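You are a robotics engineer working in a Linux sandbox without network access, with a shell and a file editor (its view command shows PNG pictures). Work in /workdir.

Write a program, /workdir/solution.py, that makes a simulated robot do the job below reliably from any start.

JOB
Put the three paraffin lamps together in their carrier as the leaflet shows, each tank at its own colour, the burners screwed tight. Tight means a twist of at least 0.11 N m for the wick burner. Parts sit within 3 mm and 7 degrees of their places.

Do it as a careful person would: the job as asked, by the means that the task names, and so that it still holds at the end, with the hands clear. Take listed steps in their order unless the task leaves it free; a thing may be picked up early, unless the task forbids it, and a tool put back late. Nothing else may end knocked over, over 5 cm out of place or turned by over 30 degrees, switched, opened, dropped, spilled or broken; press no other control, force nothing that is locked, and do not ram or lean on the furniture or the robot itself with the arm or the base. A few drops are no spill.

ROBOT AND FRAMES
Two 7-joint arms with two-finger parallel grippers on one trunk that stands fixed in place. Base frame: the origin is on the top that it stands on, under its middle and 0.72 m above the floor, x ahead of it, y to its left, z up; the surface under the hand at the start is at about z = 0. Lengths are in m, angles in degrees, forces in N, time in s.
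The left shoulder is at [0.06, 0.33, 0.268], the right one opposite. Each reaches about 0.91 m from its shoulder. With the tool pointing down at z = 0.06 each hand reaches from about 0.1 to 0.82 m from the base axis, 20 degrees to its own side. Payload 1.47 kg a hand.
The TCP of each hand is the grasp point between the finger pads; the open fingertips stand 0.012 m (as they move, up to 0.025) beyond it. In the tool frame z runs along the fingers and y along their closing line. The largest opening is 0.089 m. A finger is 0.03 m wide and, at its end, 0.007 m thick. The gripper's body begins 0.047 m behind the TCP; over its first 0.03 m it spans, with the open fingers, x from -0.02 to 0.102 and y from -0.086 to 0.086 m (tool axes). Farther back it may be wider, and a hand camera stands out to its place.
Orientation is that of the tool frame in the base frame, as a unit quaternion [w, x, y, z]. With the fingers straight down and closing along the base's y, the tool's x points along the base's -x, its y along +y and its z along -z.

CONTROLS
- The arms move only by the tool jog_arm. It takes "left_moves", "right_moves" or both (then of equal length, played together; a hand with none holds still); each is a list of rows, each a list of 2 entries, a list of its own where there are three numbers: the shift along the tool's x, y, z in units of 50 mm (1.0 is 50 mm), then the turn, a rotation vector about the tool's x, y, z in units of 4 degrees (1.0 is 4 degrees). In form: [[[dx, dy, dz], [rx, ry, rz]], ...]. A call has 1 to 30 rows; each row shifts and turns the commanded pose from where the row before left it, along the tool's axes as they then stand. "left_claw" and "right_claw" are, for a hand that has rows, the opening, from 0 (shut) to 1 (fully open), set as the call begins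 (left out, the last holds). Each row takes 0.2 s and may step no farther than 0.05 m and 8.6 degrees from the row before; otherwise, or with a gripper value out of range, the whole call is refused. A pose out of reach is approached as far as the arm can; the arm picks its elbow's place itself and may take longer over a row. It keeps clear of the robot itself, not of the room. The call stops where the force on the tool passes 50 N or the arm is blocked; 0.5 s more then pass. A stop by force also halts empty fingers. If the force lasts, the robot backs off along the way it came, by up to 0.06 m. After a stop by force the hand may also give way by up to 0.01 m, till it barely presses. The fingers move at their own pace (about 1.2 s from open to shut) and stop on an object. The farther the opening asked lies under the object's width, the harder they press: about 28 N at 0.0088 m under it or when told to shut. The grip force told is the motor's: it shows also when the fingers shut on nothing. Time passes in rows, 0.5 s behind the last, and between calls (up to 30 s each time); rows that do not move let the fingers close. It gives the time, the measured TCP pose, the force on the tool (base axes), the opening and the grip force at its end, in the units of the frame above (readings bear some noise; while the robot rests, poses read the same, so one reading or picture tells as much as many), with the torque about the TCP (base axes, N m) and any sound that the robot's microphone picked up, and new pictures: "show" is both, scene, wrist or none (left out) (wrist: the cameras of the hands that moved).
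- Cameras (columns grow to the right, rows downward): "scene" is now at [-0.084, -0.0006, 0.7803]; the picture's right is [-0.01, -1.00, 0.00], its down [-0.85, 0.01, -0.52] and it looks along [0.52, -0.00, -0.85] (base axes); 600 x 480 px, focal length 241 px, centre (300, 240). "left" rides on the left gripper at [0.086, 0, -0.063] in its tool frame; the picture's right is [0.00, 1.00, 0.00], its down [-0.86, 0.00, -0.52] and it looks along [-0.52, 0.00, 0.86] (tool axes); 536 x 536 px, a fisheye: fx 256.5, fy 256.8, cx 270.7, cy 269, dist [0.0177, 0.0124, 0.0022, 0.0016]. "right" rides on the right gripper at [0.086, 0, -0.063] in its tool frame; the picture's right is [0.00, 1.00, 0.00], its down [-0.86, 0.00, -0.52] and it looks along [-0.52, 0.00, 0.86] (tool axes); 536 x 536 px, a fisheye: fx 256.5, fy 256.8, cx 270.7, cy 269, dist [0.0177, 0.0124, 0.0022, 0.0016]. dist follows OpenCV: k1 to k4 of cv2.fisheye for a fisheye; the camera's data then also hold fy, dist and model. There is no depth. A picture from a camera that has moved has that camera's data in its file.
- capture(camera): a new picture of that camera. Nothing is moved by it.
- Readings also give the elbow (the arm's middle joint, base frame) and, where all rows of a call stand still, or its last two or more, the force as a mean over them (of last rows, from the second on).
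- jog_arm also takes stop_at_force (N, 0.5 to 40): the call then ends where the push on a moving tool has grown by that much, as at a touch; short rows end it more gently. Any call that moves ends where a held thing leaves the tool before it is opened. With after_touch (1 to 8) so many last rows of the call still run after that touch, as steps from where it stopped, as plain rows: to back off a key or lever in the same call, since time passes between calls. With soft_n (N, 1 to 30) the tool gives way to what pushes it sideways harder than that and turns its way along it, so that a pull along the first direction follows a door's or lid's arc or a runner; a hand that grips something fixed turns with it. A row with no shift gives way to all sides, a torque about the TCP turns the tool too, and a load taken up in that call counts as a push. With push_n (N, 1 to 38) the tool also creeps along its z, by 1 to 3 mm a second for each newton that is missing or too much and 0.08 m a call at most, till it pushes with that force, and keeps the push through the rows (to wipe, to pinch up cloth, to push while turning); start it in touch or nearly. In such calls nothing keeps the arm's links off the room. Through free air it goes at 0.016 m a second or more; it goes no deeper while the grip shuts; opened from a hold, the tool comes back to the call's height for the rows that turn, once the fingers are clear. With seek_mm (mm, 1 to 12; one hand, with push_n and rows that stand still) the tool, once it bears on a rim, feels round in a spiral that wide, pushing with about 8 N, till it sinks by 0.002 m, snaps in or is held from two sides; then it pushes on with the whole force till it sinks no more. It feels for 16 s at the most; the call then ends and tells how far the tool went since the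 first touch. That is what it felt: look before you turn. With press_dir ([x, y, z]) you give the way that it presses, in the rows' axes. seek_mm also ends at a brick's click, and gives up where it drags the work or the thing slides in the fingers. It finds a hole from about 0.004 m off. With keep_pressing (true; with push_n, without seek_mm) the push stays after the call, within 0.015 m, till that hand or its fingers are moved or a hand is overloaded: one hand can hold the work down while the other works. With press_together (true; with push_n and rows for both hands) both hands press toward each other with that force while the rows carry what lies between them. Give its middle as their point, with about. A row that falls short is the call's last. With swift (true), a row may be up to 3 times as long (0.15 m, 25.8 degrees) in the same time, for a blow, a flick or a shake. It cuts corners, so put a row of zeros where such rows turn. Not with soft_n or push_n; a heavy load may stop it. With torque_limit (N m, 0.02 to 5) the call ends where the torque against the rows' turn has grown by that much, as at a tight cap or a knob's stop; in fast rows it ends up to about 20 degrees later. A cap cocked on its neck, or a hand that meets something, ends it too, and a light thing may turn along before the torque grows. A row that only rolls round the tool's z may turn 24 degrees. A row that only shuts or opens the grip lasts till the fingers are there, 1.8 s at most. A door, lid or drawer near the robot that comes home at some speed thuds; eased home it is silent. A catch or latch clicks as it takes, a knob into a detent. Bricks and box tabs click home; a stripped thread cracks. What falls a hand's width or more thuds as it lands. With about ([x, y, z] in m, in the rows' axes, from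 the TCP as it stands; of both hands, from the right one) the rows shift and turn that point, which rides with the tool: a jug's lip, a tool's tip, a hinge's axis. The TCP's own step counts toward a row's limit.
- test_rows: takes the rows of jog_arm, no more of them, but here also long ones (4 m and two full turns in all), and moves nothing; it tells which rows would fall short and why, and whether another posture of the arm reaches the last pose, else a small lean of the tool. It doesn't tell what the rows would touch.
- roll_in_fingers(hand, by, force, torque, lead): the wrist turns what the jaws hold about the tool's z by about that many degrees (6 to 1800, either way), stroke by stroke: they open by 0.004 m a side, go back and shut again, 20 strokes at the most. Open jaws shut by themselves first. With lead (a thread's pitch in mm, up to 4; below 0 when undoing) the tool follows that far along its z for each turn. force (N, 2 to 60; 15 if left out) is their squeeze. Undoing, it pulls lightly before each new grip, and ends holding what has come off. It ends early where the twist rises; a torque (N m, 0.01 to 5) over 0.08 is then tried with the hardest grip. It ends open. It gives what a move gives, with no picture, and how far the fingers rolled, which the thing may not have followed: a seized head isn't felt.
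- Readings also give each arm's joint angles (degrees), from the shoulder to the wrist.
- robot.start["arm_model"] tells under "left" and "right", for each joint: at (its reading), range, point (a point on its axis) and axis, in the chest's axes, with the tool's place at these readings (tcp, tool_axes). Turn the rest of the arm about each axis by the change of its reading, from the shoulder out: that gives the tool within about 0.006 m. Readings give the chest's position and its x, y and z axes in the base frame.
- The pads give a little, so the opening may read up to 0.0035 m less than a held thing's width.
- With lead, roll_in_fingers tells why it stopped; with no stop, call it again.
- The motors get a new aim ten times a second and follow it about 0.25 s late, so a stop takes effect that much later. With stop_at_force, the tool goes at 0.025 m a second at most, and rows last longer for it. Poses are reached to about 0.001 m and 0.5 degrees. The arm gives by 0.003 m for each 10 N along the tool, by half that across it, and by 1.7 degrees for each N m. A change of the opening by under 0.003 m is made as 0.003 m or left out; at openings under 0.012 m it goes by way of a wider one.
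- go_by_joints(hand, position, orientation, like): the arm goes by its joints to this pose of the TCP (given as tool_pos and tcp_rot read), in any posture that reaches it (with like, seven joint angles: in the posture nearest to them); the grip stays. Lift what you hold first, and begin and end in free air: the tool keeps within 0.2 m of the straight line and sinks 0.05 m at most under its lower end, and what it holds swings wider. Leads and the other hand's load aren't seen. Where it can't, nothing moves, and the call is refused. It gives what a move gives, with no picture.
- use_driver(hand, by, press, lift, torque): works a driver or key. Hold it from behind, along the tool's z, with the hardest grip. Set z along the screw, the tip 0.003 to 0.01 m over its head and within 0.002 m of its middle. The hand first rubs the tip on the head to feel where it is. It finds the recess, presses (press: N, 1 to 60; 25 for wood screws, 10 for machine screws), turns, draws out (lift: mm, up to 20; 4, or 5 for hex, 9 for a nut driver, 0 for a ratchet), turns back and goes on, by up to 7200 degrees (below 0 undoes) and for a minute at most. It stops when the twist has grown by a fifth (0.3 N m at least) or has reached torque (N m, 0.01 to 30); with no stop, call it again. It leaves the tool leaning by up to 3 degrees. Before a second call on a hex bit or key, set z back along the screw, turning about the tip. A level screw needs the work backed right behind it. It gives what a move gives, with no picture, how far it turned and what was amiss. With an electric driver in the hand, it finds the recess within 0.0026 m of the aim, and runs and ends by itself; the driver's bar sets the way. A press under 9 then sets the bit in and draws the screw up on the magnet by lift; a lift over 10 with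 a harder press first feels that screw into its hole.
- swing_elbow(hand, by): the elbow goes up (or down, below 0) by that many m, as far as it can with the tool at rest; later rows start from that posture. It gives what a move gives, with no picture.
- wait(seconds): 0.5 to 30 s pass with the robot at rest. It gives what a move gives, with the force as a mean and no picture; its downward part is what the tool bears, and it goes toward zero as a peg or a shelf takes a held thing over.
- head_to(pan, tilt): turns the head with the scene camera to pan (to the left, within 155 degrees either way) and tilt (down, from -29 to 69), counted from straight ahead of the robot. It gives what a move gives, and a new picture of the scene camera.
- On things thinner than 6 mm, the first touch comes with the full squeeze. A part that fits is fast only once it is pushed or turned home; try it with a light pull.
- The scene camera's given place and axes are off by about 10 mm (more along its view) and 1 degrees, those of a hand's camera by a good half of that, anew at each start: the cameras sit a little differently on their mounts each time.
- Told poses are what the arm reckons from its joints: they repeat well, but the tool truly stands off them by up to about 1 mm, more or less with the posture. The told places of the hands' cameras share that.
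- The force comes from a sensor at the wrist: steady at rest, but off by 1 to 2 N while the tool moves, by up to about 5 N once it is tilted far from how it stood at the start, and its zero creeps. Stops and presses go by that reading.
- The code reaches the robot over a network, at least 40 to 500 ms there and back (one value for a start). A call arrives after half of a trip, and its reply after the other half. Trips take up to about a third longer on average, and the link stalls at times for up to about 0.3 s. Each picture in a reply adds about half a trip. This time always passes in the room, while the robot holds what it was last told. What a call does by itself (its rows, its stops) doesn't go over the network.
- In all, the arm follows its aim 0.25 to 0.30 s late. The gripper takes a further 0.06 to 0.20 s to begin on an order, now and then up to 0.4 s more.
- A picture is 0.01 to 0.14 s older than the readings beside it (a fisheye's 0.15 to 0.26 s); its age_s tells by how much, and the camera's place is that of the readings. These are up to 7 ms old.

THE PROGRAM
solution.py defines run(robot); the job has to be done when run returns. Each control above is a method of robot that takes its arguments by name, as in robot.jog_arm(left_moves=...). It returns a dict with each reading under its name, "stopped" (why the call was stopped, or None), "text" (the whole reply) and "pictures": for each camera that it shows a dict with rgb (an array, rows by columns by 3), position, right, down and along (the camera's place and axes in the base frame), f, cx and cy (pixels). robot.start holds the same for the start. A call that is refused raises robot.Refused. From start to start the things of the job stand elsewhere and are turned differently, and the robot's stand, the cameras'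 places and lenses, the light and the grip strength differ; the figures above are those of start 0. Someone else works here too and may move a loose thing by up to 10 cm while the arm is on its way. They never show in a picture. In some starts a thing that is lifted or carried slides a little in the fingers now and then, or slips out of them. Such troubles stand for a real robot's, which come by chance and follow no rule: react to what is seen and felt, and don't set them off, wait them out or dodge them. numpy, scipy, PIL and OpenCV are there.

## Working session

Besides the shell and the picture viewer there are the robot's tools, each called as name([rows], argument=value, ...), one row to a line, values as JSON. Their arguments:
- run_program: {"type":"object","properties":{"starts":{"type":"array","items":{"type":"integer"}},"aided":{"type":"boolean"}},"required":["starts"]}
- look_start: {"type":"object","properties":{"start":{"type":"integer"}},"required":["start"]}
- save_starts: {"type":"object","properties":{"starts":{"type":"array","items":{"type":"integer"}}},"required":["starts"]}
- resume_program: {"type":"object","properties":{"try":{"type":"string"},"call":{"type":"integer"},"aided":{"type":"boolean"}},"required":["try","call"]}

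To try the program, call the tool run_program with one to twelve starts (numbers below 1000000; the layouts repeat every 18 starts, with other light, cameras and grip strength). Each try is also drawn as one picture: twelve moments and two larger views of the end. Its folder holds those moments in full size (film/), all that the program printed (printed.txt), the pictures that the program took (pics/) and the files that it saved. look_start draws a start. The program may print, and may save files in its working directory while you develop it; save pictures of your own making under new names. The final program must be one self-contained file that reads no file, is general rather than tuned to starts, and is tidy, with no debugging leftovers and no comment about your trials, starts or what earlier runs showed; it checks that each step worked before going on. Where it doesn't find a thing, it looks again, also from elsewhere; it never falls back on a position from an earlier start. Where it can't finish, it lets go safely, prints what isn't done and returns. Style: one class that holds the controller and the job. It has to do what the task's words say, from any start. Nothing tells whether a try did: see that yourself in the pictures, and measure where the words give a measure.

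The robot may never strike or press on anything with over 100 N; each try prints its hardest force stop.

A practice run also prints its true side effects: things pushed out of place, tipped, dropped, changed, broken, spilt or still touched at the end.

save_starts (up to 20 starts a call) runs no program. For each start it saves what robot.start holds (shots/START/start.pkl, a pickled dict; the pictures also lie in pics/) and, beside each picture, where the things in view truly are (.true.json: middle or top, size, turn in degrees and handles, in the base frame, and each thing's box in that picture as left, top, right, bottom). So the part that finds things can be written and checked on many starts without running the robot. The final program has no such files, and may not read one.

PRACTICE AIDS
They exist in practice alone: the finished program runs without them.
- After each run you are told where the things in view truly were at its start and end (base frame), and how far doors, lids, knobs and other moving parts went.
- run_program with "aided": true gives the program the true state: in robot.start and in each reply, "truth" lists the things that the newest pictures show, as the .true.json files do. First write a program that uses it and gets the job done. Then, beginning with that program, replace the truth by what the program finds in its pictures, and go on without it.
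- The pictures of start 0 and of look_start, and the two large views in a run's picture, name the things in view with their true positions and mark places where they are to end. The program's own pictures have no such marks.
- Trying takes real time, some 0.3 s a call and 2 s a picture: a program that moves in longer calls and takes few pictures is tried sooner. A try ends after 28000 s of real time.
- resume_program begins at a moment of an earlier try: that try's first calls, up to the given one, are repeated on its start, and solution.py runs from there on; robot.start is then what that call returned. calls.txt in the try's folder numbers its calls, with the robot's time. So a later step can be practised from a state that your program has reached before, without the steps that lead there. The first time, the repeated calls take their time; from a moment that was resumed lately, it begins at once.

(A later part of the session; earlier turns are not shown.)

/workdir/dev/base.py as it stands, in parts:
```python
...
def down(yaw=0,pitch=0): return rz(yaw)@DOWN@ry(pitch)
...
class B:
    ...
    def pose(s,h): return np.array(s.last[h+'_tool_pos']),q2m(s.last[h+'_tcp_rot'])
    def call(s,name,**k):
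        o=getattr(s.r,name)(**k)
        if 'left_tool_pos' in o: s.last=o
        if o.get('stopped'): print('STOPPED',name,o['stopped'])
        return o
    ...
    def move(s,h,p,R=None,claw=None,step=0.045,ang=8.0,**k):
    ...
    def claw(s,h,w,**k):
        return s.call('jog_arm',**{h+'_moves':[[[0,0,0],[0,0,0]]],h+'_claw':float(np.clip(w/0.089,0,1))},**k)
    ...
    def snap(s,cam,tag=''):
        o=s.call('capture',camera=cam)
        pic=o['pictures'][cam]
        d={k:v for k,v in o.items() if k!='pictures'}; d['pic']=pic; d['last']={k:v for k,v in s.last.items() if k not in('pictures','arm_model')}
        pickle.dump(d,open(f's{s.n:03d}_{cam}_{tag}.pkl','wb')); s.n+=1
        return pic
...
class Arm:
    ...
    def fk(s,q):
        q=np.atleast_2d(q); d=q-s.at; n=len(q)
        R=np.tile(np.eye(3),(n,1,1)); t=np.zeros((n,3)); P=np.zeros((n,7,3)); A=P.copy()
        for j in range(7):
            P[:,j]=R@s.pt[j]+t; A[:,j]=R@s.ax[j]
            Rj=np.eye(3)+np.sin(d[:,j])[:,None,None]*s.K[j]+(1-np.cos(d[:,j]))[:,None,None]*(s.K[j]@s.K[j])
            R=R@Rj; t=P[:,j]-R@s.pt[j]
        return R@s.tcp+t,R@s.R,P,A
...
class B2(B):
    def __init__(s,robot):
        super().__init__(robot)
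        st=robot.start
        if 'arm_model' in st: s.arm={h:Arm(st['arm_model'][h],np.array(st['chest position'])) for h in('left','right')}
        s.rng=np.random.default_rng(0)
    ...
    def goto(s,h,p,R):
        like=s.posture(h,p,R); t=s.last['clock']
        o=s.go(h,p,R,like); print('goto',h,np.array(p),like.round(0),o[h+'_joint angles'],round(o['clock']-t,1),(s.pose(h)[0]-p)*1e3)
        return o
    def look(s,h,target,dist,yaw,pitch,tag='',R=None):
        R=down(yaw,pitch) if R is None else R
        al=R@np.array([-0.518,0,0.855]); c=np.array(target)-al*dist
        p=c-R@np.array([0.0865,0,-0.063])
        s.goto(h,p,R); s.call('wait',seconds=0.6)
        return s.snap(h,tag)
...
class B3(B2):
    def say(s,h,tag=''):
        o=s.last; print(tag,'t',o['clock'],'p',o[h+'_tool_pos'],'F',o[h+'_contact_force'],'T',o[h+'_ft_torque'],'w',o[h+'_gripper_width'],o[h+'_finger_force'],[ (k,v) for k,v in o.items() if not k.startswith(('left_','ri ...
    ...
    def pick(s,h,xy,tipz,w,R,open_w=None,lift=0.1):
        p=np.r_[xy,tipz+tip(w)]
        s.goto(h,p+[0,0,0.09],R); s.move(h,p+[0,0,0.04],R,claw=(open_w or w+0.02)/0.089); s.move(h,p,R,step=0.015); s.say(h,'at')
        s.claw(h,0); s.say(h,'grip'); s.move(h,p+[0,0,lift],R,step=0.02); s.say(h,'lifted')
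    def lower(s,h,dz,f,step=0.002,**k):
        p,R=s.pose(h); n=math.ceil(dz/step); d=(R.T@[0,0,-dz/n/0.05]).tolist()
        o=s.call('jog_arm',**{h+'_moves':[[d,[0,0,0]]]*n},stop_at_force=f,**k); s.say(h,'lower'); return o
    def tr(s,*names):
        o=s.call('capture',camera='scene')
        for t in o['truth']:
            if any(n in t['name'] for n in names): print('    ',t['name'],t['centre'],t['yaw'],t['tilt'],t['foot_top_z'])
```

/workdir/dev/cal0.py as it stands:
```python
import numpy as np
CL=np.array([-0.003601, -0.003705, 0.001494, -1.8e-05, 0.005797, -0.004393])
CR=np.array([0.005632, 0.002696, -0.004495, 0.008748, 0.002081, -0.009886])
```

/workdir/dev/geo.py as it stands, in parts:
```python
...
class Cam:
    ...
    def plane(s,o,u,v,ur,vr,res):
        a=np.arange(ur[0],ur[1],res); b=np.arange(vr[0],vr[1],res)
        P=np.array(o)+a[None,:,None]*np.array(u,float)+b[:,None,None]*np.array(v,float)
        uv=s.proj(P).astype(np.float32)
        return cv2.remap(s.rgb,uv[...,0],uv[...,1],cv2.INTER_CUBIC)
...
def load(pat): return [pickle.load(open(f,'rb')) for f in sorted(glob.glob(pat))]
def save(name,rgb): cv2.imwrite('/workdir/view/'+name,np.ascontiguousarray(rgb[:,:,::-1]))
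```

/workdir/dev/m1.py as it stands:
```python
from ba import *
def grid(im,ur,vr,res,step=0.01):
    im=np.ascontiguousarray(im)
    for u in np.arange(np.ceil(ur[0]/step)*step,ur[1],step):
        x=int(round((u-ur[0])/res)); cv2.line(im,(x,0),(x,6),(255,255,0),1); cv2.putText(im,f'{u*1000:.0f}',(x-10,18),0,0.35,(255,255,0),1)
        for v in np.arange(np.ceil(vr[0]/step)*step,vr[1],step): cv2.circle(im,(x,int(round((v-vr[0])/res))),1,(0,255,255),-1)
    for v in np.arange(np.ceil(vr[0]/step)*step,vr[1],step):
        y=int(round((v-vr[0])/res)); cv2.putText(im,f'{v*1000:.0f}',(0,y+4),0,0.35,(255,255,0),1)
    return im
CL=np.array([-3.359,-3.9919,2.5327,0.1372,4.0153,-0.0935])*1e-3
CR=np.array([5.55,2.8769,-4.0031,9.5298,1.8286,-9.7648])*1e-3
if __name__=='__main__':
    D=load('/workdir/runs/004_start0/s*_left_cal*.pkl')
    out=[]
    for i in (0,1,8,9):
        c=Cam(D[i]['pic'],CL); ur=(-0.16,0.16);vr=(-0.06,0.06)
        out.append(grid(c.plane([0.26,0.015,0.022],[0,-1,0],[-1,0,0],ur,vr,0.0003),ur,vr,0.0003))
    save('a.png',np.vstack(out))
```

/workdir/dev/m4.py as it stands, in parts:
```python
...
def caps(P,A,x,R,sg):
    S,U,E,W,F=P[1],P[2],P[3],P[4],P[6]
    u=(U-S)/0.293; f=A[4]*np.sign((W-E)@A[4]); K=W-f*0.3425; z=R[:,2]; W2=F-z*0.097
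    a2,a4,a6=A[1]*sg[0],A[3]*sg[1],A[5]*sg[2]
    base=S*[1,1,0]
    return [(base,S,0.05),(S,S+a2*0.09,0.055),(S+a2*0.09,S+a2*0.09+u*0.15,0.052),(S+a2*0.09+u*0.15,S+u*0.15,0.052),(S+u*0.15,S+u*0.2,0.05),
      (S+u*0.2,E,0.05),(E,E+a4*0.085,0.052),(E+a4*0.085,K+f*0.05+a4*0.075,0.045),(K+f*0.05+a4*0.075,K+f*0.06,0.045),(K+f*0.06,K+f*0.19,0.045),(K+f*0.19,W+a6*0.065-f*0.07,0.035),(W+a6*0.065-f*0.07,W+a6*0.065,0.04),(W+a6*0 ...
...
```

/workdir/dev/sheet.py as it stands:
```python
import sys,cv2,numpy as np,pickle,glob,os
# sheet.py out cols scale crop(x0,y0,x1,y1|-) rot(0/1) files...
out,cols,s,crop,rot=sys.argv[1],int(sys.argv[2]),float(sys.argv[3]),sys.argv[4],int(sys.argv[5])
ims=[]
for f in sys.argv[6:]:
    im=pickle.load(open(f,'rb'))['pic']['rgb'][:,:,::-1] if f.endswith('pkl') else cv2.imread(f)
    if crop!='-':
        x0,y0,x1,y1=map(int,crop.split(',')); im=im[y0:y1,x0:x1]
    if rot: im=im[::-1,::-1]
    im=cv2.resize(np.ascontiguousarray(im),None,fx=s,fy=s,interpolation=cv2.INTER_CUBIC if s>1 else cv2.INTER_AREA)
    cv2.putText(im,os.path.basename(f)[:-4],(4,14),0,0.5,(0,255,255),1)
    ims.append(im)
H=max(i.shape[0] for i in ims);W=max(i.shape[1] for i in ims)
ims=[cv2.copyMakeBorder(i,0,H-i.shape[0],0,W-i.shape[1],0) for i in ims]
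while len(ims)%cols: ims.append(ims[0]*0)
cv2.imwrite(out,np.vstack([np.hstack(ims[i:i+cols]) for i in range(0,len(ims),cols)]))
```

```bash
cd /workdir; r=$(ls -d runs/* | tail -1); cut -c1-330 $r/printed.txt | sed 's/\[("left joints allow.*\])\]//'; cat $r/calls.txt | tail -12; python3 dev/sheet.py view/a.png 4 1.6 120,170,420,470 0 $r/s*.pkl
```

```text
goto right [ 0.35 -0.3   0.3 ] [  7. -37.  -1. 138.  -1.  79. 126.] [7.5, -37.4, -1.1, 137.9, -0.8, 79.3, 126.7] 6.0 [-0.1  0.  -0.1]
goto left [0.3093 0.4142 0.141 ] [  41.  -63.  -57.  160.  -50.   76. -159.] [39.9, -61.9, -56.0, 159.7, -49.3, 74.3, -159.5] 2.6 [ 0.9    -0.2    -0.0833]
at t 11.1 p [0.3093, 0.4145, 0.0508] F [0.0, 0.4, 0.1] T [-0.05, 0.01, 0.01] w 0.074 0.1  
grip t 13.9 p [0.3094, 0.4144, 0.0511] F [-0.2, -0.1, 0.3] T [-0.02, -0.05, 0.01] w 0.0541 27.0  
lifted t 15.7 p [0.3083, 0.4147, 0.151] F [-0.1, 0.0, -1.7] T [0.0, -0.02, 0.0] w 0.0541 26.9  
goto left [0.2555 0.111  0.15  ] [  49.  -30.   -1.  158.   -1.   52. -131.] [49.8, -29.5, -1.5, 158.0, -0.8, 51.5, -131.1] 2.2 [-0.6 -0.3 -0.9]
STOPPED jog_arm stopped in row 14 (left hand): the force on the tool changed by as much as was asked; the commanded pose now lies on the row's line, as far along as the tool got
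lower t 22.5 p [0.2569, 0.1106, 0.0569] F [0.2, -0.3, -0.1] T [0.05, 0.0, 0.0] w 0.0541 27.6  stopped in row 14 (left hand): the force on the tool changed by as much as was asked; the commanded pose now lies on the row's line, as far along as the tool got
 t 23.6 p [0.2563, 0.111, 0.057] F [-0.6, 0.4, 1.6] T [-0.03, -0.09, 0.01] w 0.0541 27.1 [] 
     lamp carrier [0.26, 0.017, 0.026] -90.0 0 [0.0, 0.052]
     red lamp tank [0.261, 0.112, 0.037] -90.0 0 [0.014, 0.06]
goto left [0.221  0.318  0.1596] [ -1. -74.   5. 175.   5.  78.  90.] [-1.4, -73.6, 5.7, 175.4, 5.7, 78.1, 88.9] 5.6 [ 0.3    -1.      0.1311]
at t 36.8 p [0.2207, 0.3171, 0.0696] F [-0.4, 0.1, 0.1] T [-0.03, -0.06, 0.0] w 0.0624 0.1  
grip t 38.9 p [0.2207, 0.3182, 0.0693] F [-0.3, 0.2, 0.1] T [-0.06, -0.04, 0.01] w 0.0428 27.1  
lifted t 40.8 p [0.2207, 0.318, 0.1701] F [-0.2, 0.0, -0.9] T [0.0, -0.03, 0.0] w 0.0428 28.1  
goto left [0.25 0.05 0.2 ] [  72.  -25.  -15.  145.   -7.   59. -118.] [71.4, -24.7, -14.4, 144.9, -7.0, 59.3, -118.0] 6.2 [ 0.  -0.1 -0.2]
goto right [ 0.25   -0.0307  0.2125] [ 32. -42.   8. 170.  87.  45.  66.] [32.1, -42.1, 7.8, 170.2, 86.8, 45.8, 65.6] 2.6 [-0.2    -0.1408 -0.4538]
goto right [ 0.35 -0.3   0.3 ] [ -1. -37.   5. 138.   3.  80. 122.] [-2.7, -37.7, 6.3, 137.8, 4.0, 79.6, 121.6] 2.1 [-0.1 -0.5  0. ]
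goto left [0.2555 0.111  0.15  ] [  53.  -30.   -5.  158.   -3.   52. -129.] [53.3, -29.6, -5.2, 157.9, -3.3, 51.6, -129.3] 2.8 [ 0.5 -0.1 -0.7]
STOPPED jog_arm stopped in row 16 (left hand): the force on the tool changed by as much as was asked; the commanded pose now lies on the row's line, as far along as the tool got
lower t 66.0 p [0.2554, 0.1116, 0.0959] F [-0.1, 0.3, 0.1] T [0.05, -0.01, 0.0] w 0.0428 27.5  stopped in row 16 (left hand): the force on the tool changed by as much as was asked; the commanded pose now lies on the row's line, as far along as the tool got
 t 67.2 p [0.2554, 0.1116, 0.096] F [-0.2, 0.4, 0.2] T [0.04, -0.02, 0.0] w 0.0428 27.1 [] 
     red lamp tank [0.261, 0.112, 0.037] -90.0 0 [0.014, 0.06]
     wick burner [0.256, 0.112, 0.068] -2.0 0 [0.038, 0.098]
     wick burner [0.305, 0.252, 0.019] 117.0 74 [-0.01, 0.048]
     wick burner [0.403, 0.367, 0.024] 145.0 62 [-0.012, 0.061]
clock: 97.1
left_tool_pos: [0.2546, 0.112, 0.095]
left_tcp_rot: [-0.002, 0.001, 1.0, 0.004]
left_contact_force: [-0.1, -0.3, -0.2]
left_mean force: [-0.06, -0.15, -0.32]
left_ft_torque: [0.05, -0.01, 0.01]
left_gripper_width: 0.0639
left_finger_force: 0.1
left_joint angles: [72.4, -23.3, -26.4, 161.9, -16.0, 40.8, -119.9]
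left_elbow: [0.0602, 0.4059, 0.5562]
right_tool_pos: [0.3498, -0.3003, 0.2997]
right_tcp_rot: [0.001, -0.5, 0.866, 0.0]
right_contact_force: [0.0, -0.3, 0.0]
right_mean force: [-0.04, -0.28, 0.03]
right_ft_torque: [0.04, 0.0, 0.01]
right_gripper_width: 0.0887
right_finger_force: 0.2
right_joint angles: [-2.8, -37.7, 6.4, 137.9, 4.0, 79.5, 121.6]
right_elbow: [-0.0771, -0.318, 0.532]
chest position: [0.0, 0.0001, 0.268]
chest axes: [[1.0, 0.0, 0.0], [0.0, 1.0, 0.0], [0.0, 0.0, 1.0]]
head pan, tilt: [-0.5, 58.6]
fingers rolled: 360.0
strokes: 3
     red lamp tank [0.261, 0.113, 0.037] -90.0 0 [0.014, 0.06]
     wick burner [0.256, 0.113, 0.066] -2.0 0 [0.036, 0.096]
     wick burner [0.305, 0.252, 0.019] 117.0 74 [-0.01, 0.048]
     wick burner [0.403, 0.367, 0.024] 145.0 62 [-0.012, 0.061]
28 54.3 s capture
29 56.0 s jog_arm
30 58.1 s go_by_joints
31 60.9 s go_by_joints
32 61.9 s jog_arm
33 62.0 s capture
34 66.0 s jog_arm
35 67.2 s wait
36 67.3 s capture
37 67.5 s capture
38 97.1 s roll_in_fingers
39 97.2 s capture
```

View /workdir/view/a.png

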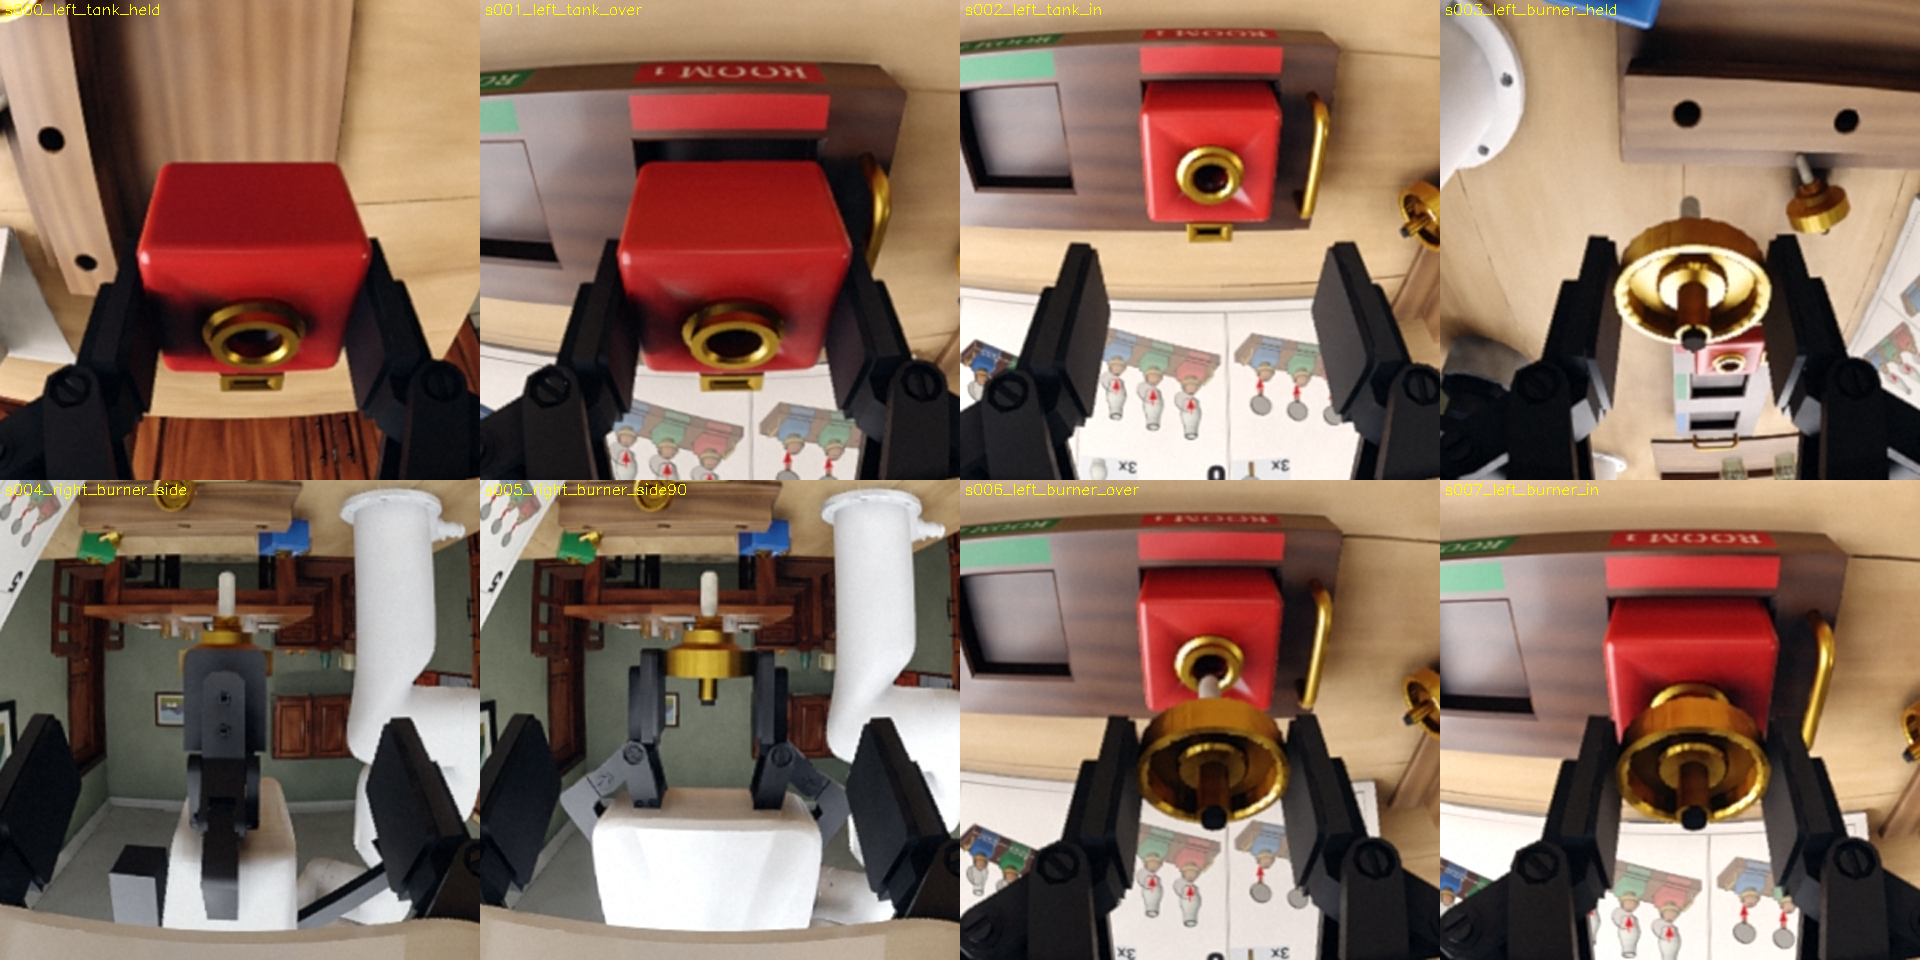

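```bash
cd /workdir; python3 - <<'E'
s=open('dev/base.py').read()
s=s.replace("""        if 'arm_model' in st: s.arm=""","""        if 'arm_model' not in st: st=pickle.load(open('/workdir/shots/0/start.pkl','rb'))
        s.arm=""")
open('dev/base.py','w').write(s)
E
cat > dev/ex4.py <<'E'
def run(robot):
    b=B3(robot); L,Rr='left','right'
    def extra(o): print({k:v for k,v in o.items() if not k.startswith(('right_','chest','head','text','pictures','truth'))})
    for i in range(4):
        o=b.call('roll_in_fingers',hand=L,by=720,force=20,torque=0.16,lead=2.0); extra(o); b.tr('burner','red','carrier')
        if o['fingers rolled']<700: break
    P=np.array([0.256,0.113])
    b.move(L,np.r_[P,0.16],down(0)); b.snap(L,'done')
    # fine positioning test
    for d in([0.5,0,0],[0.5,0,0],[-0.5,0,0],[-0.5,0,0],[0,0.3,0],[0,0.3,0],[0,0.3,0],[0,-0.3,0],[0,-0.3,0],[0,-0.3,0],[0,0,0],[0,0,10],[0,0,10],[0,0,-10]):
        p,R=b.pose(L); o=b.call('jog_arm',left_moves=[[(R.T@np.array(d)/50).tolist(),[0,0,0]]]); print(d,(b.pose(L)[0]-p)*1e3,o['left_tcp_rot'])
    b.goto(L,[0.3,0.35,0.3],down(0))
    b.pick(Rr,[0.311,-0.483],0.008,0.027,down(0)); b.snap(Rr,'dome_held')
    b.move(Rr,[0.33,-0.45,0.25]); b.goto(Rr,[0.25,-0.05,0.2],down(0))
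    b.look(L,[0.25,-0.05,0.18],0.18,-90,-58,'dome_side')
    b.move(Rr,[0.25,-0.05,0.2],down(90)); b.snap(L,'dome_side90')
    b.move(Rr,[0.25,-0.05,0.2],down(90,-70)); b.snap(L,'dome_under'); b.move(Rr,[0.25,-0.05,0.2],down(90))
    b.move(L,b.pose(L)[0]+[0,0.15,0.05]); b.goto(L,[0.3,0.38,0.3],down(0))
    b.goto(Rr,np.r_[P,0.17],down(0)); b.move(Rr,np.r_[P,0.135],down(0)); b.snap(Rr,'dome_over')
    b.lower(Rr,0.035,4); b.call('wait',seconds=0.5); b.say(Rr); b.snap(Rr,'dome_in'); b.tr('dome','red')
    b.claw(Rr,0.045); b.move(Rr,np.r_[P,0.16],down(0)); b.snap(Rr,'dome_left');b.tr('dome','red')
E
cat dev/base.py dev/ex4.py > solution.py
```

```text
(no output)
```

resume_program(try="006_start0", call=38, aided=true)

```text
start 0: the program ran to its end; ended at 224 s after 48 calls; force stops 0; side effects: none; picture: runs/007_start0/film.png
truly, at the start (base frame, m): lamp carrier middle [0.26, 0.015, 0.026], turned -90.0 degrees; red lamp tank middle [0.314, 0.414, 0.031], turned -92.0 degrees; flame dome middle [0.192, -0.513, 0.013], turned -21.0 degrees; glass chimney middle [0.58, -0.29, 0.048], turned 160.0 degrees; reflector middle [0.211, -0.387, 0.055], turned -90.0 degrees; green lamp tank middle [0.462, 0.446, 0.028], turned -31.0 degrees; flame dome middle [0.433, -0.49, 0.013], turned 162.0 degrees; glass chimney middle [0.3, -0.303, 0.056], turned -90.0 degrees; reflector middle [0.299, -0.387, 0.055], turned -90.0 degrees; blue lamp tank middle [0.182, 0.399, 0.031], turned 72.0 degrees; flame dome middle [0.311, -0.483, 0.013], turned 126.0 degrees; glass chimney middle [0.388, -0.303, 0.056], turned -90.0 degrees; reflector middle [0.387, -0.387, 0.055], turned -90.0 degrees; wick burner middle [0.221, 0.318, 0.041], turned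 -92.0 degrees; wick burner middle [0.305, 0.252, 0.019], turned 115.0 degrees; wick burner middle [0.403, 0.367, 0.024], turned 145.0 degrees
truly, at the end (base frame, m): lamp carrier middle [0.26, 0.017, 0.026], turned -90.0 degrees; red lamp tank middle [0.261, 0.113, 0.037], turned -89.0 degrees; flame dome middle [0.192, -0.513, 0.013], turned -21.0 degrees; reflector middle [0.211, -0.387, 0.055], turned -90.0 degrees; green lamp tank middle [0.462, 0.446, 0.028], turned -31.0 degrees; flame dome middle [0.433, -0.49, 0.013], turned 162.0 degrees; glass chimney middle [0.3, -0.303, 0.056], turned -90.0 degrees; reflector middle [0.299, -0.387, 0.055], turned -90.0 degrees; blue lamp tank middle [0.182, 0.399, 0.031], turned 72.0 degrees; flame dome middle [0.257, 0.112, 0.084], turned 126.0 degrees; glass chimney middle [0.388, -0.303, 0.056], turned -90.0 degrees; reflector middle [0.387, -0.387, 0.055], turned -90.0 degrees; wick burner middle [0.256, 0.113, 0.063], turned 0.0 degrees; wick burner middle [0.305, 0.252, 0.019], turned 117.0 degrees; wick burner middle [0.403, 0.367, 0.024], turned 145.0 degrees; night lamp leaflet middle [0.492, 0.024, 0.133], turned -91.0 degrees

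at t 181.3 p [0.3104, -0.4827, 0.0328] F [-0.7, -0.3, 0.0] T [0.05, -0.1, 0.02] w 0.0473 0.1 [("right joints allow a turn about the tool's z of", [30.0, -360.0])] 
grip t 183.2 p [0.3105, -0.4829, 0.0331] F [-0.4, -0.5, 0.2] T [0.05, -0.07, 0.01] w 0.0269 28.3 [("right joints allow a turn about the tool's z of", [30.0, -360.0])] 
lifted t 184.8 p [0.3111, -0.4831, 0.1333] F [-0.3, -0.2, 0.1] T [0.01, -0.06, 0.02] w 0.0269 28.1 [("right joints allow a turn about the tool's z of", [80.0, -360.0])] 
goto right [ 0.25 -0.05  0.2 ] [  58.  -24.   -2.  145.   -1.   59. -123.] [58.5, -24.0, -2.4, 145.0, -1.2, 58.9, -123.1] 6.3 [-0.4  0.1  0.1]
goto left [0.25   0.0307 0.2225] [ 41. -44.   0. 170.  82.  40.  70.] [42.2, -43.7, -0.9, 170.3, 81.7, 39.6, 69.3] 5.3 [-0.3     0.6408 -0.8538]
STOPPED jog_arm stopped in row 5 (right hand): the arm was blocked (forearm on something outside); the commanded pose is now the measured one
  off right [0.0006 0.0064 0.0103] 46.491209440827035
goto left [0.3  0.38 0.3 ] [-32. -49.  13. 143.  10.  85. 156.] [-31.3, -48.8, 12.8, 143.0, 9.9, 85.2, 156.7] 2.3 [ 0.5 -0.3 -0.2]
goto right [0.256 0.113 0.17 ] [  75.    6.   -9.  119.    1.   54. -115.] [72.3, 6.6, -6.4, 119.1, 1.0, 54.4, -114.6] 2.5 [-0.2  0.6 -0.8]
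STOPPED jog_arm stopped in row 18 (right hand): the force on the tool changed by as much as was asked; the commanded pose now lies on the row's line, as far along as the tool got
lower t 219.2 p [0.2567, 0.1123, 0.1044] F [-0.8, 0.1, 0.7] T [0.02, -0.13, 0.02] w 0.0269 28.0 [("right joints allow a turn about the tool's z of", [320.0, -60.0]), ('hardest press of base, trunk or arm so far', '34 N'), ('stops so far', 1)] stopped in row 18 (right hand): the force on the tool changed by as much as was asked; the commanded pose now lies on the row's line, as far along as the tool got
 t 220.4 p [0.2567, 0.1123, 0.1044] F [-0.8, -0.2, 0.5] T [0.01, -0.12, 0.01] w 0.0269 28.0 [('hardest press of base, trunk or arm so far', '34 N'), ('stops so far', 1)] 
     red lamp tank [0.261, 0.113, 0.037] -89.0 0 [0.014, 0.06]
     flame dome [0.192, -0.513, 0.013] -21.0 0 [0.0, 0.025]
     flame dome [0.433, -0.49, 0.013] 162.0 0 [0.0, 0.025]
     flame dome [0.257, 0.113, 0.084] 126.0 0 [0.071, 0.096]
     red lamp tank [0.261, 0.113, 0.037] -89.0 0 [0.014, 0.06]
     flame dome [0.192, -0.513, 0.013] -21.0 0 [0.0, 0.025]
     flame dome [0.433, -0.49, 0.013] 162.0 0 [0.0, 0.025]
     flame dome [0.257, 0.112, 0.084] 126.0 0 [0.071, 0.096]
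```

```bash
cd /workdir; r=$(ls -d runs/* | tail -1); head -32 $r/printed.txt | cut -c1-900; cat $r/calls.txt | sed -n 37,46p; python3 dev/sheet.py view/a.png 4 1.6 120,170,420,470 0 $r/s*.pkl
```

```text
STOPPED roll_in_fingers the twist at the wrist rose to the torque asked for
{'stopped': 'the twist at the wrist rose to the torque asked for', 'clock': 160.4, 'left_tool_pos': [0.2564, 0.113, 0.0934], 'left_tcp_rot': [-0.002, -0.478, 0.878, 0.004], 'left_contact_force': [0.0, -0.3, -0.1], 'left_mean force': [0.05, -0.09, 0.04], 'left_ft_torque': [0.05, -0.01, 0.0], 'left_gripper_width': 0.0636, 'left_finger_force': 0.0, 'left_joint angles': [67.1, -22.1, -21.2, 162.1, -12.1, 39.7, -66.2], 'left_elbow': [0.0519, 0.3971, 0.5581], 'fingers rolled': 677.0, 'strokes': 6}
     lamp carrier [0.26, 0.017, 0.026] -90.0 0 [0.0, 0.052]
     red lamp tank [0.261, 0.113, 0.037] -89.0 0 [0.014, 0.06]
     wick burner [0.256, 0.113, 0.063] 0.0 0 [0.033, 0.093]
     wick burner [0.305, 0.252, 0.019] 117.0 74 [-0.01, 0.048]
     wick burner [0.403, 0.367, 0.024] 145.0 62 [-0.012, 0.061]
[0.5, 0, 0] [ 0.   0.1 -0.3] [0.002, 0.0, 1.0, -0.002]
[0.5, 0, 0] [ 1.2 -0.1 -0.1] [0.002, 0.0, 1.0, -0.002]
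[-0.5, 0, 0] [0. 0. 0.] [0.002, 0.0, 1.0, -0.002]
[-0.5, 0, 0] [-1.4  0.1 -0.1] [0.002, 0.0, 1.0, -0.002]
[0, 0.3, 0] [0.1 0.  0. ] [0.002, 0.0, 1.0, -0.002]
[0, 0.3, 0] [0. 0. 0.] [0.002, 0.0, 1.0, -0.002]
[0, 0.3, 0] [0. 0. 0.] [0.002, 0.0, 1.0, -0.002]
[0, -0.3, 0] [0. 0. 0.] [0.002, 0.0, 1.0, -0.002]
[0, -0.3, 0] [0. 0. 0.] [0.002, 0.0, 1.0, -0.002]
[0, -0.3, 0] [0. 0. 0.] [0.002, 0.0, 1.0, -0.002]
[0, 0, 0] [0. 0. 0.] [0.002, 0.0, 1.0, -0.002]
[0, 0, 10] [-0.1 -0.2 10.9] [0.002, 0.0, 1.0, -0.002]
[0, 0, 10] [0.4 0.1 9.8] [0.002, 0.0, 1.0, -0.002]
[0, 0, -10] [ -0.2  -0.1 -10.5] [0.001, 0.0, 1.0, -0.001]
goto left [0.3  0.35 0.3 ] [  43.  -58.  -29.  142.  -24.   92. -154.] [42.4, -58.4, -28.6, 142.2, -23.8, 92.2, -154.7] 1.7 [-0.3  0.1  0. ]
goto right [ 0.311  -0.483   0.1228] [-31. -26.  -0. 160.  -0.  45. 149.] [-29.7, -25.7, -1.8, 160.2, -1.1, 45.6, 149.3] 1.6 [ 0.2    -0.2     0.2815]
at t 181.3 p [0.3104, -0.4827, 0.0328] F [-0.7, -0.3, 0.0] T [0.05, -0.1, 0.02] w 0.0473 0.1 [("right joints allow a turn about the tool's z of", [30.0, -360.0])] 
grip t 183.2 p [0.3105, -0.4829, 0.0331] F [-0.4, -0.5, 0.2] T [0.05, -0.07, 0.01] w 0.0269 28.3 [("right joints allow a turn about the tool's z of", [30.0, -360.0])] 
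lifted t 184.8 p [0.3111, -0.4831, 0.1333] F [-0.3, -0.2, 0.1] T [0.01, -0.06, 0.02] w 0.0269 28.1 [("right joints allow a turn about the tool's z of", [80.0, -360.0])] 
goto right [ 0.25 -0.05  0.2 ] [  58.  -24.   -2.  145.   -1.   59. -123.] [58.5, -24.0, -2.4, 145.0, -1.2, 58.9, -123.1] 6.3 [-0.4  0.1  0.1]
goto left [0.25   0.0307 0.2225] [ 41. -44.   0. 170.  82.  40.  70.] [42.2, -43.7, -0.9, 170.3, 81.7, 39.6, 69.3] 5.3 [-0.3     0.6408 -0.8538]
STOPPED jog_arm stopped in row 5 (right hand): the arm was blocked (forearm on something outside); the commanded pose is now the measured one
  off right [0.0006 0.0064 0.0103] 46.491209440827035
goto left [0.3  0.38 0.3 ] [-32. -49.  13. 143.  10.  85. 156.] [-31.3, -48.8, 12.8, 143.0, 9.9, 85.2, 156.7] 2.3 [ 0.5 -0.3 -0.2]
goto right [0.256 0.113 0.17 ] [  75.    6.   -9.  119.    1.   54. -115.] [72.3, 6.6, -6.4, 119.1, 1.0, 54.4, -114.6] 2.5 [-0.2  0.6 -0.8]
37 67.5 s capture
38 97.1 s roll_in_fingers
39 160.4 s roll_in_fingers
40 160.5 s capture
41 162.9 s jog_arm
42 163.1 s capture
43 164.0 s jog_arm
44 164.9 s jog_arm
45 165.8 s jog_arm
46 166.7 s jog_arm
```

View /workdir/view/a.png

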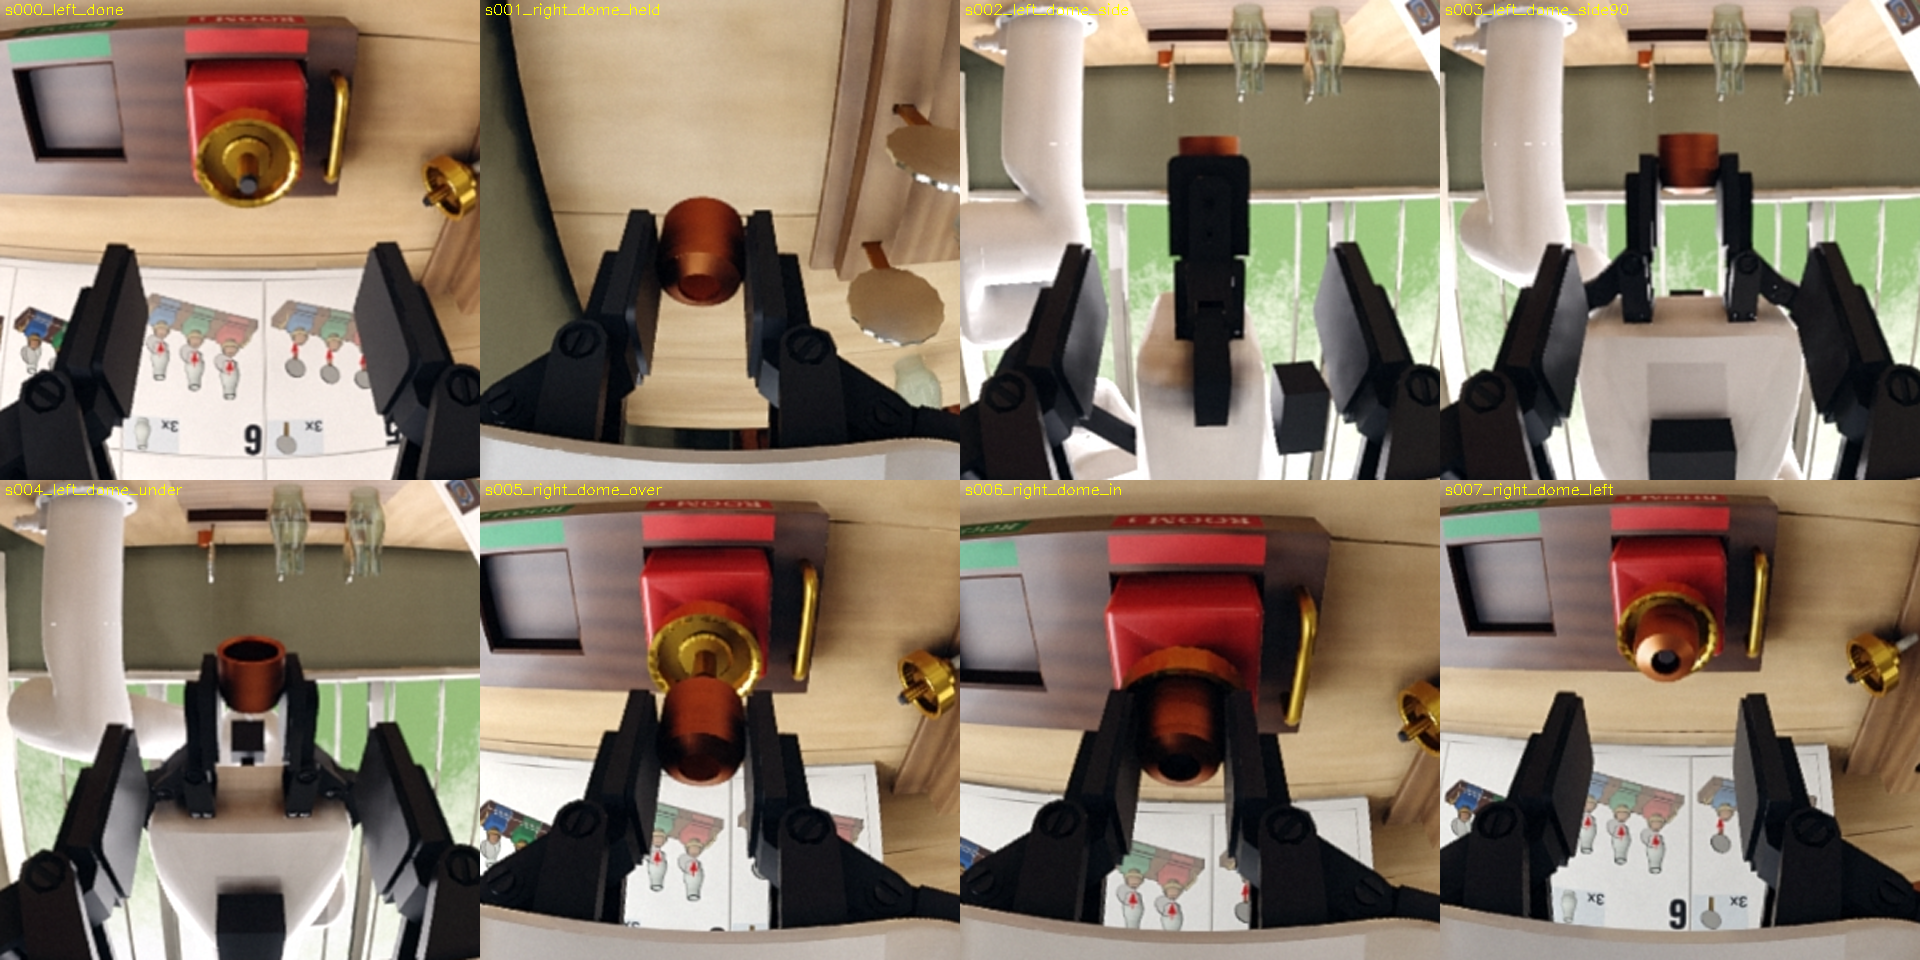

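```bash
cd /workdir/dev; python3 - <<'E'
from geo import *; from kin import *
from cal0 import *
st=pickle.load(open('../shots/0/start.pkl','rb'))
arm=Arm(st['arm_model']['right'],np.array(st['chest position']))
D=load('/workdir/runs/007_start0/s*.pkl')
for d in D[2:5]:
    L=d['last'];q=np.radians(L['right_joint angles']);x,R,P,A=arm.fk(q);print(L['right_joint angles'],x,P[0,[3,4,6]].tolist(),A[0,3])
save('a.png',np.hstack([cv2.resize(D[i]['pic']['rgb'][::-1,::-1],None,fx=1.7,fy=1.7) for i in (2,4)]))
E
```

```text
[58.4, -24.0, -2.4, 145.1, -1.1, 58.9, -123.1] [[ 0.2499 -0.0502  0.1995]] [[0.024618334330573734, -0.39171278633322004, 0.5569981011620613], [0.20833619698310213, -0.11371071620593431, 0.44640815610677875], [0.24991882230686818, -0.050159347493969664, 0.3493288132679483]] [-0.8309  0.5562  0.0171]
[128.2, -53.4, -59.3, 141.3, -44.9, 78.1, -175.3] [[ 0.25   -0.0494  0.1993]] [[0.23104829564896712, -0.47422560435824895, 0.46422441032535794], [0.25627094651580007, -0.12449306926326312, 0.44637751201544473], [0.24989669349581645, -0.04907475694629998, 0.3490957713561708]] [-0.7182  0.0872  0.6903]
[116.5, -75.9, -58.9, 154.8, -58.5, 66.2, -174.7] [[ 0.2507 -0.0433  0.2103]] [[0.2240812454886537, -0.558200943530893, 0.3657111437310603], [0.2576171369001068, -0.2111000904971308, 0.4065018511345098], [0.2503634276704654, -0.10305518399843155, 0.3476293458192174]] [-0.5553 -0.0437  0.8305]
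```

View /workdir/view/a.png

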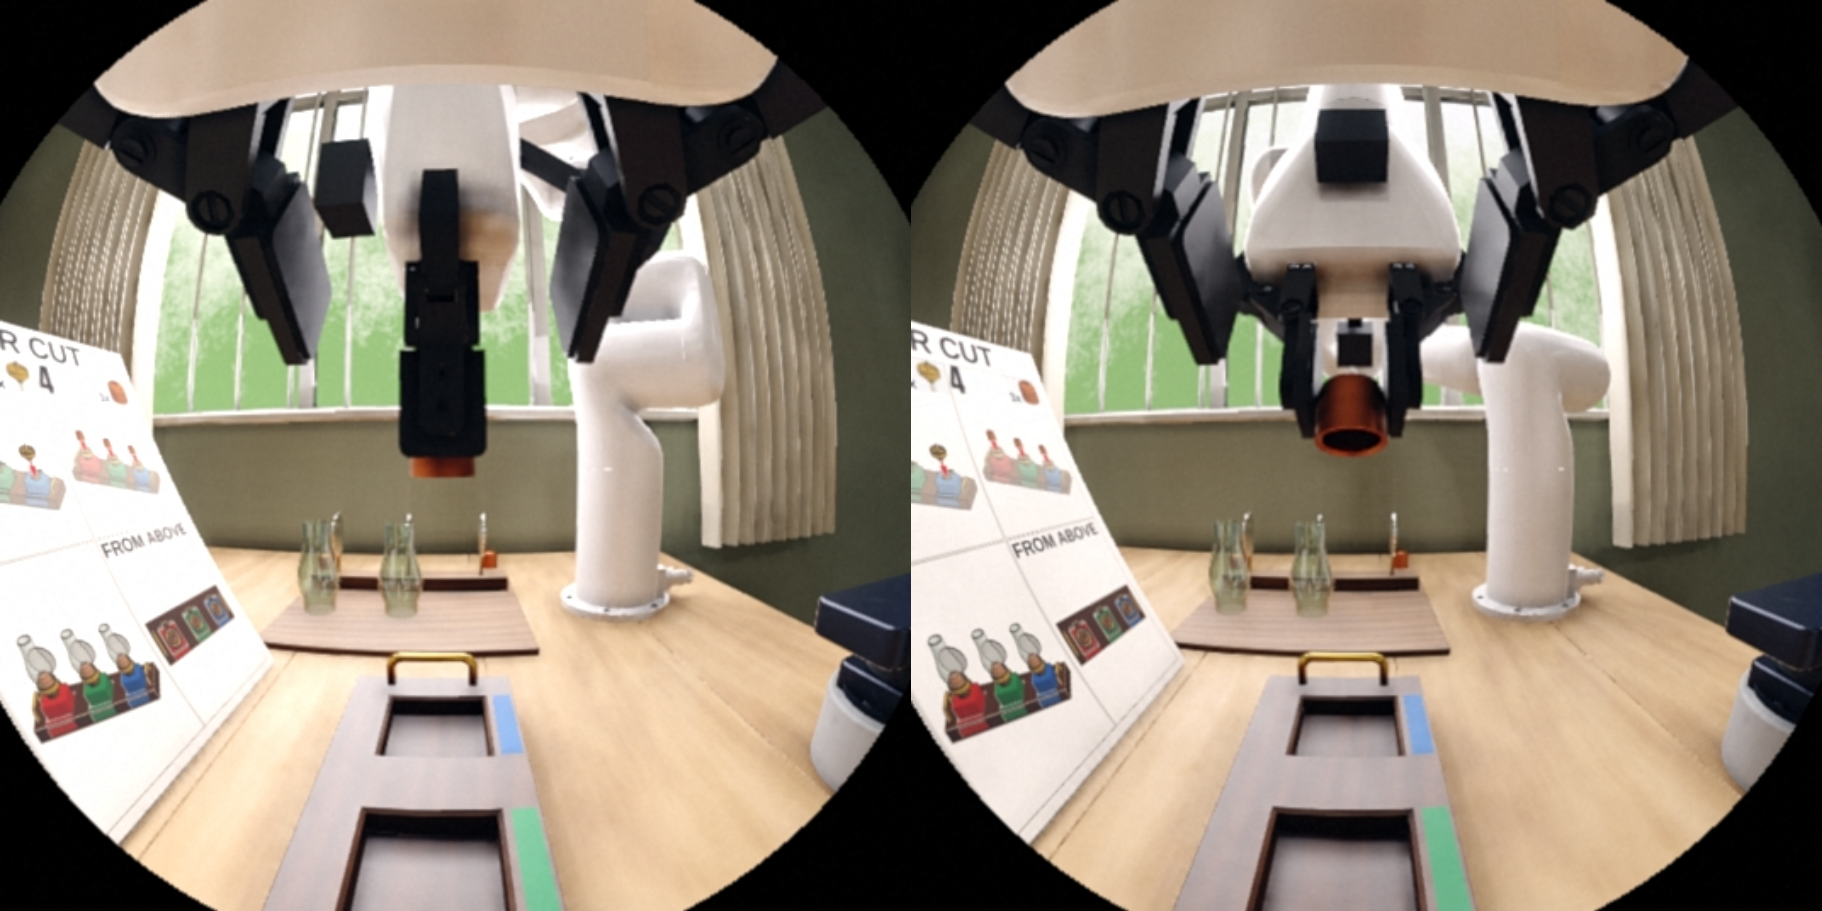

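```bash
cd /workdir/dev; python3 - <<'E'
from m1 import *
from cal0 import *
import re
src=open('m4.py').read(); exec(src[:src.index('out=[]')])
st=pickle.load(open('../shots/0/start.pkl','rb'))
arm=Arm(st['arm_model']['right'],np.array(st['chest position']))
for q in([116.5,-75.9,-58.9,154.8,-58.5,66.2,-174.7],[59.9,-49.4,-67.6,136.7,-47.3,75.6,-162.4],[110.7,-51.1,-113.7,102.6,-45.3,90.9,-165.8],[56.8,-57.5,-56.4,147.6,-45.9,78.3,-150.3],[54.6,-70.9,-38.8,162.8,-36.5,84.5,-136.1]):
    x,R,P,A=arm.fk(np.radians(q));print(min((min(a[1],b[1])-r,i) for i,(a,b,r) in enumerate(caps(P[0],A[0],x[0],R[0],(1,-1,-1)))))
ur=(-0.75,0.8);vr=(-0.8,0.2);res=0.0016
a=grid(Cam(st['pictures']['right'],CR).plane([0,0,0],[0,-1,0],[-1,0,0],ur,vr,res),ur,vr,res,0.1)
b=grid(Cam(st['pictures']['left'],CL).plane([0,0,0],[0,-1,0],[-1,0,0],ur,vr,res),ur,vr,res,0.1)
c=grid(Cam(st['pictures']['scene']).plane([0,0,0],[0,-1,0],[-1,0,0],ur,vr,res),ur,vr,res,0.1)
d=load('/workdir/runs/007_start0/s002*')[0];ur2=(-0.75,0.8);vr2=(-0.7,0.3)
d=grid(Cam(d['pic'],CL).plane([0,0.195,0],[-1,0,0],[0,0,-1],ur2,vr2,res) if 0 else Cam(d['pic'],CL).plane([0,-0.16,0],[-1,0,0],[0,0,-1],ur2,vr2,res),ur2,vr2,res,0.1)
save('a.png',np.vstack([np.hstack([a,b]),np.hstack([c,d[:c.shape[0]]])]))
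import json,glob
for s in range(18):
    for f in glob.glob(f'../shots/{s}/pics/*.true.json'):
        for t in json.load(open(f))['things']:
            if 'leaf' in t['name'] or 'board' in t['name']: print(s,t)
for d in load('/workdir/runs/00[347]*/s*.pkl'):
    for t in d.get('truth',[]):
        if ('leaf' in t['name'] or 'board' in t['name']) and t['name'] not in globals(): globals()[t['name']]=1;print(t)
E
```

```text
(np.float64(-0.610200943530893), 6)
(np.float64(-0.6673945745712428), 7)
(np.float64(-0.6759317648779736), 7)
(np.float64(-0.6619869794194811), 7)
(np.float64(-0.6682911826420027), 6)
{'name': 'burner board', 'centre': [0.311, 0.366, 0.019], 'size': [0.204, 0.256, 0.038], 'yaw': -92.0, 'tilt': 0, 'foot_top_z': [0.0, 0.038]}
{'name': 'night lamp leaflet', 'centre': [0.492, 0.024, 0.133], 'size': [0.42, 0.193, 0.265], 'yaw': -91.0, 'tilt': 0, 'foot_top_z': [0.0, 0.265]}
```

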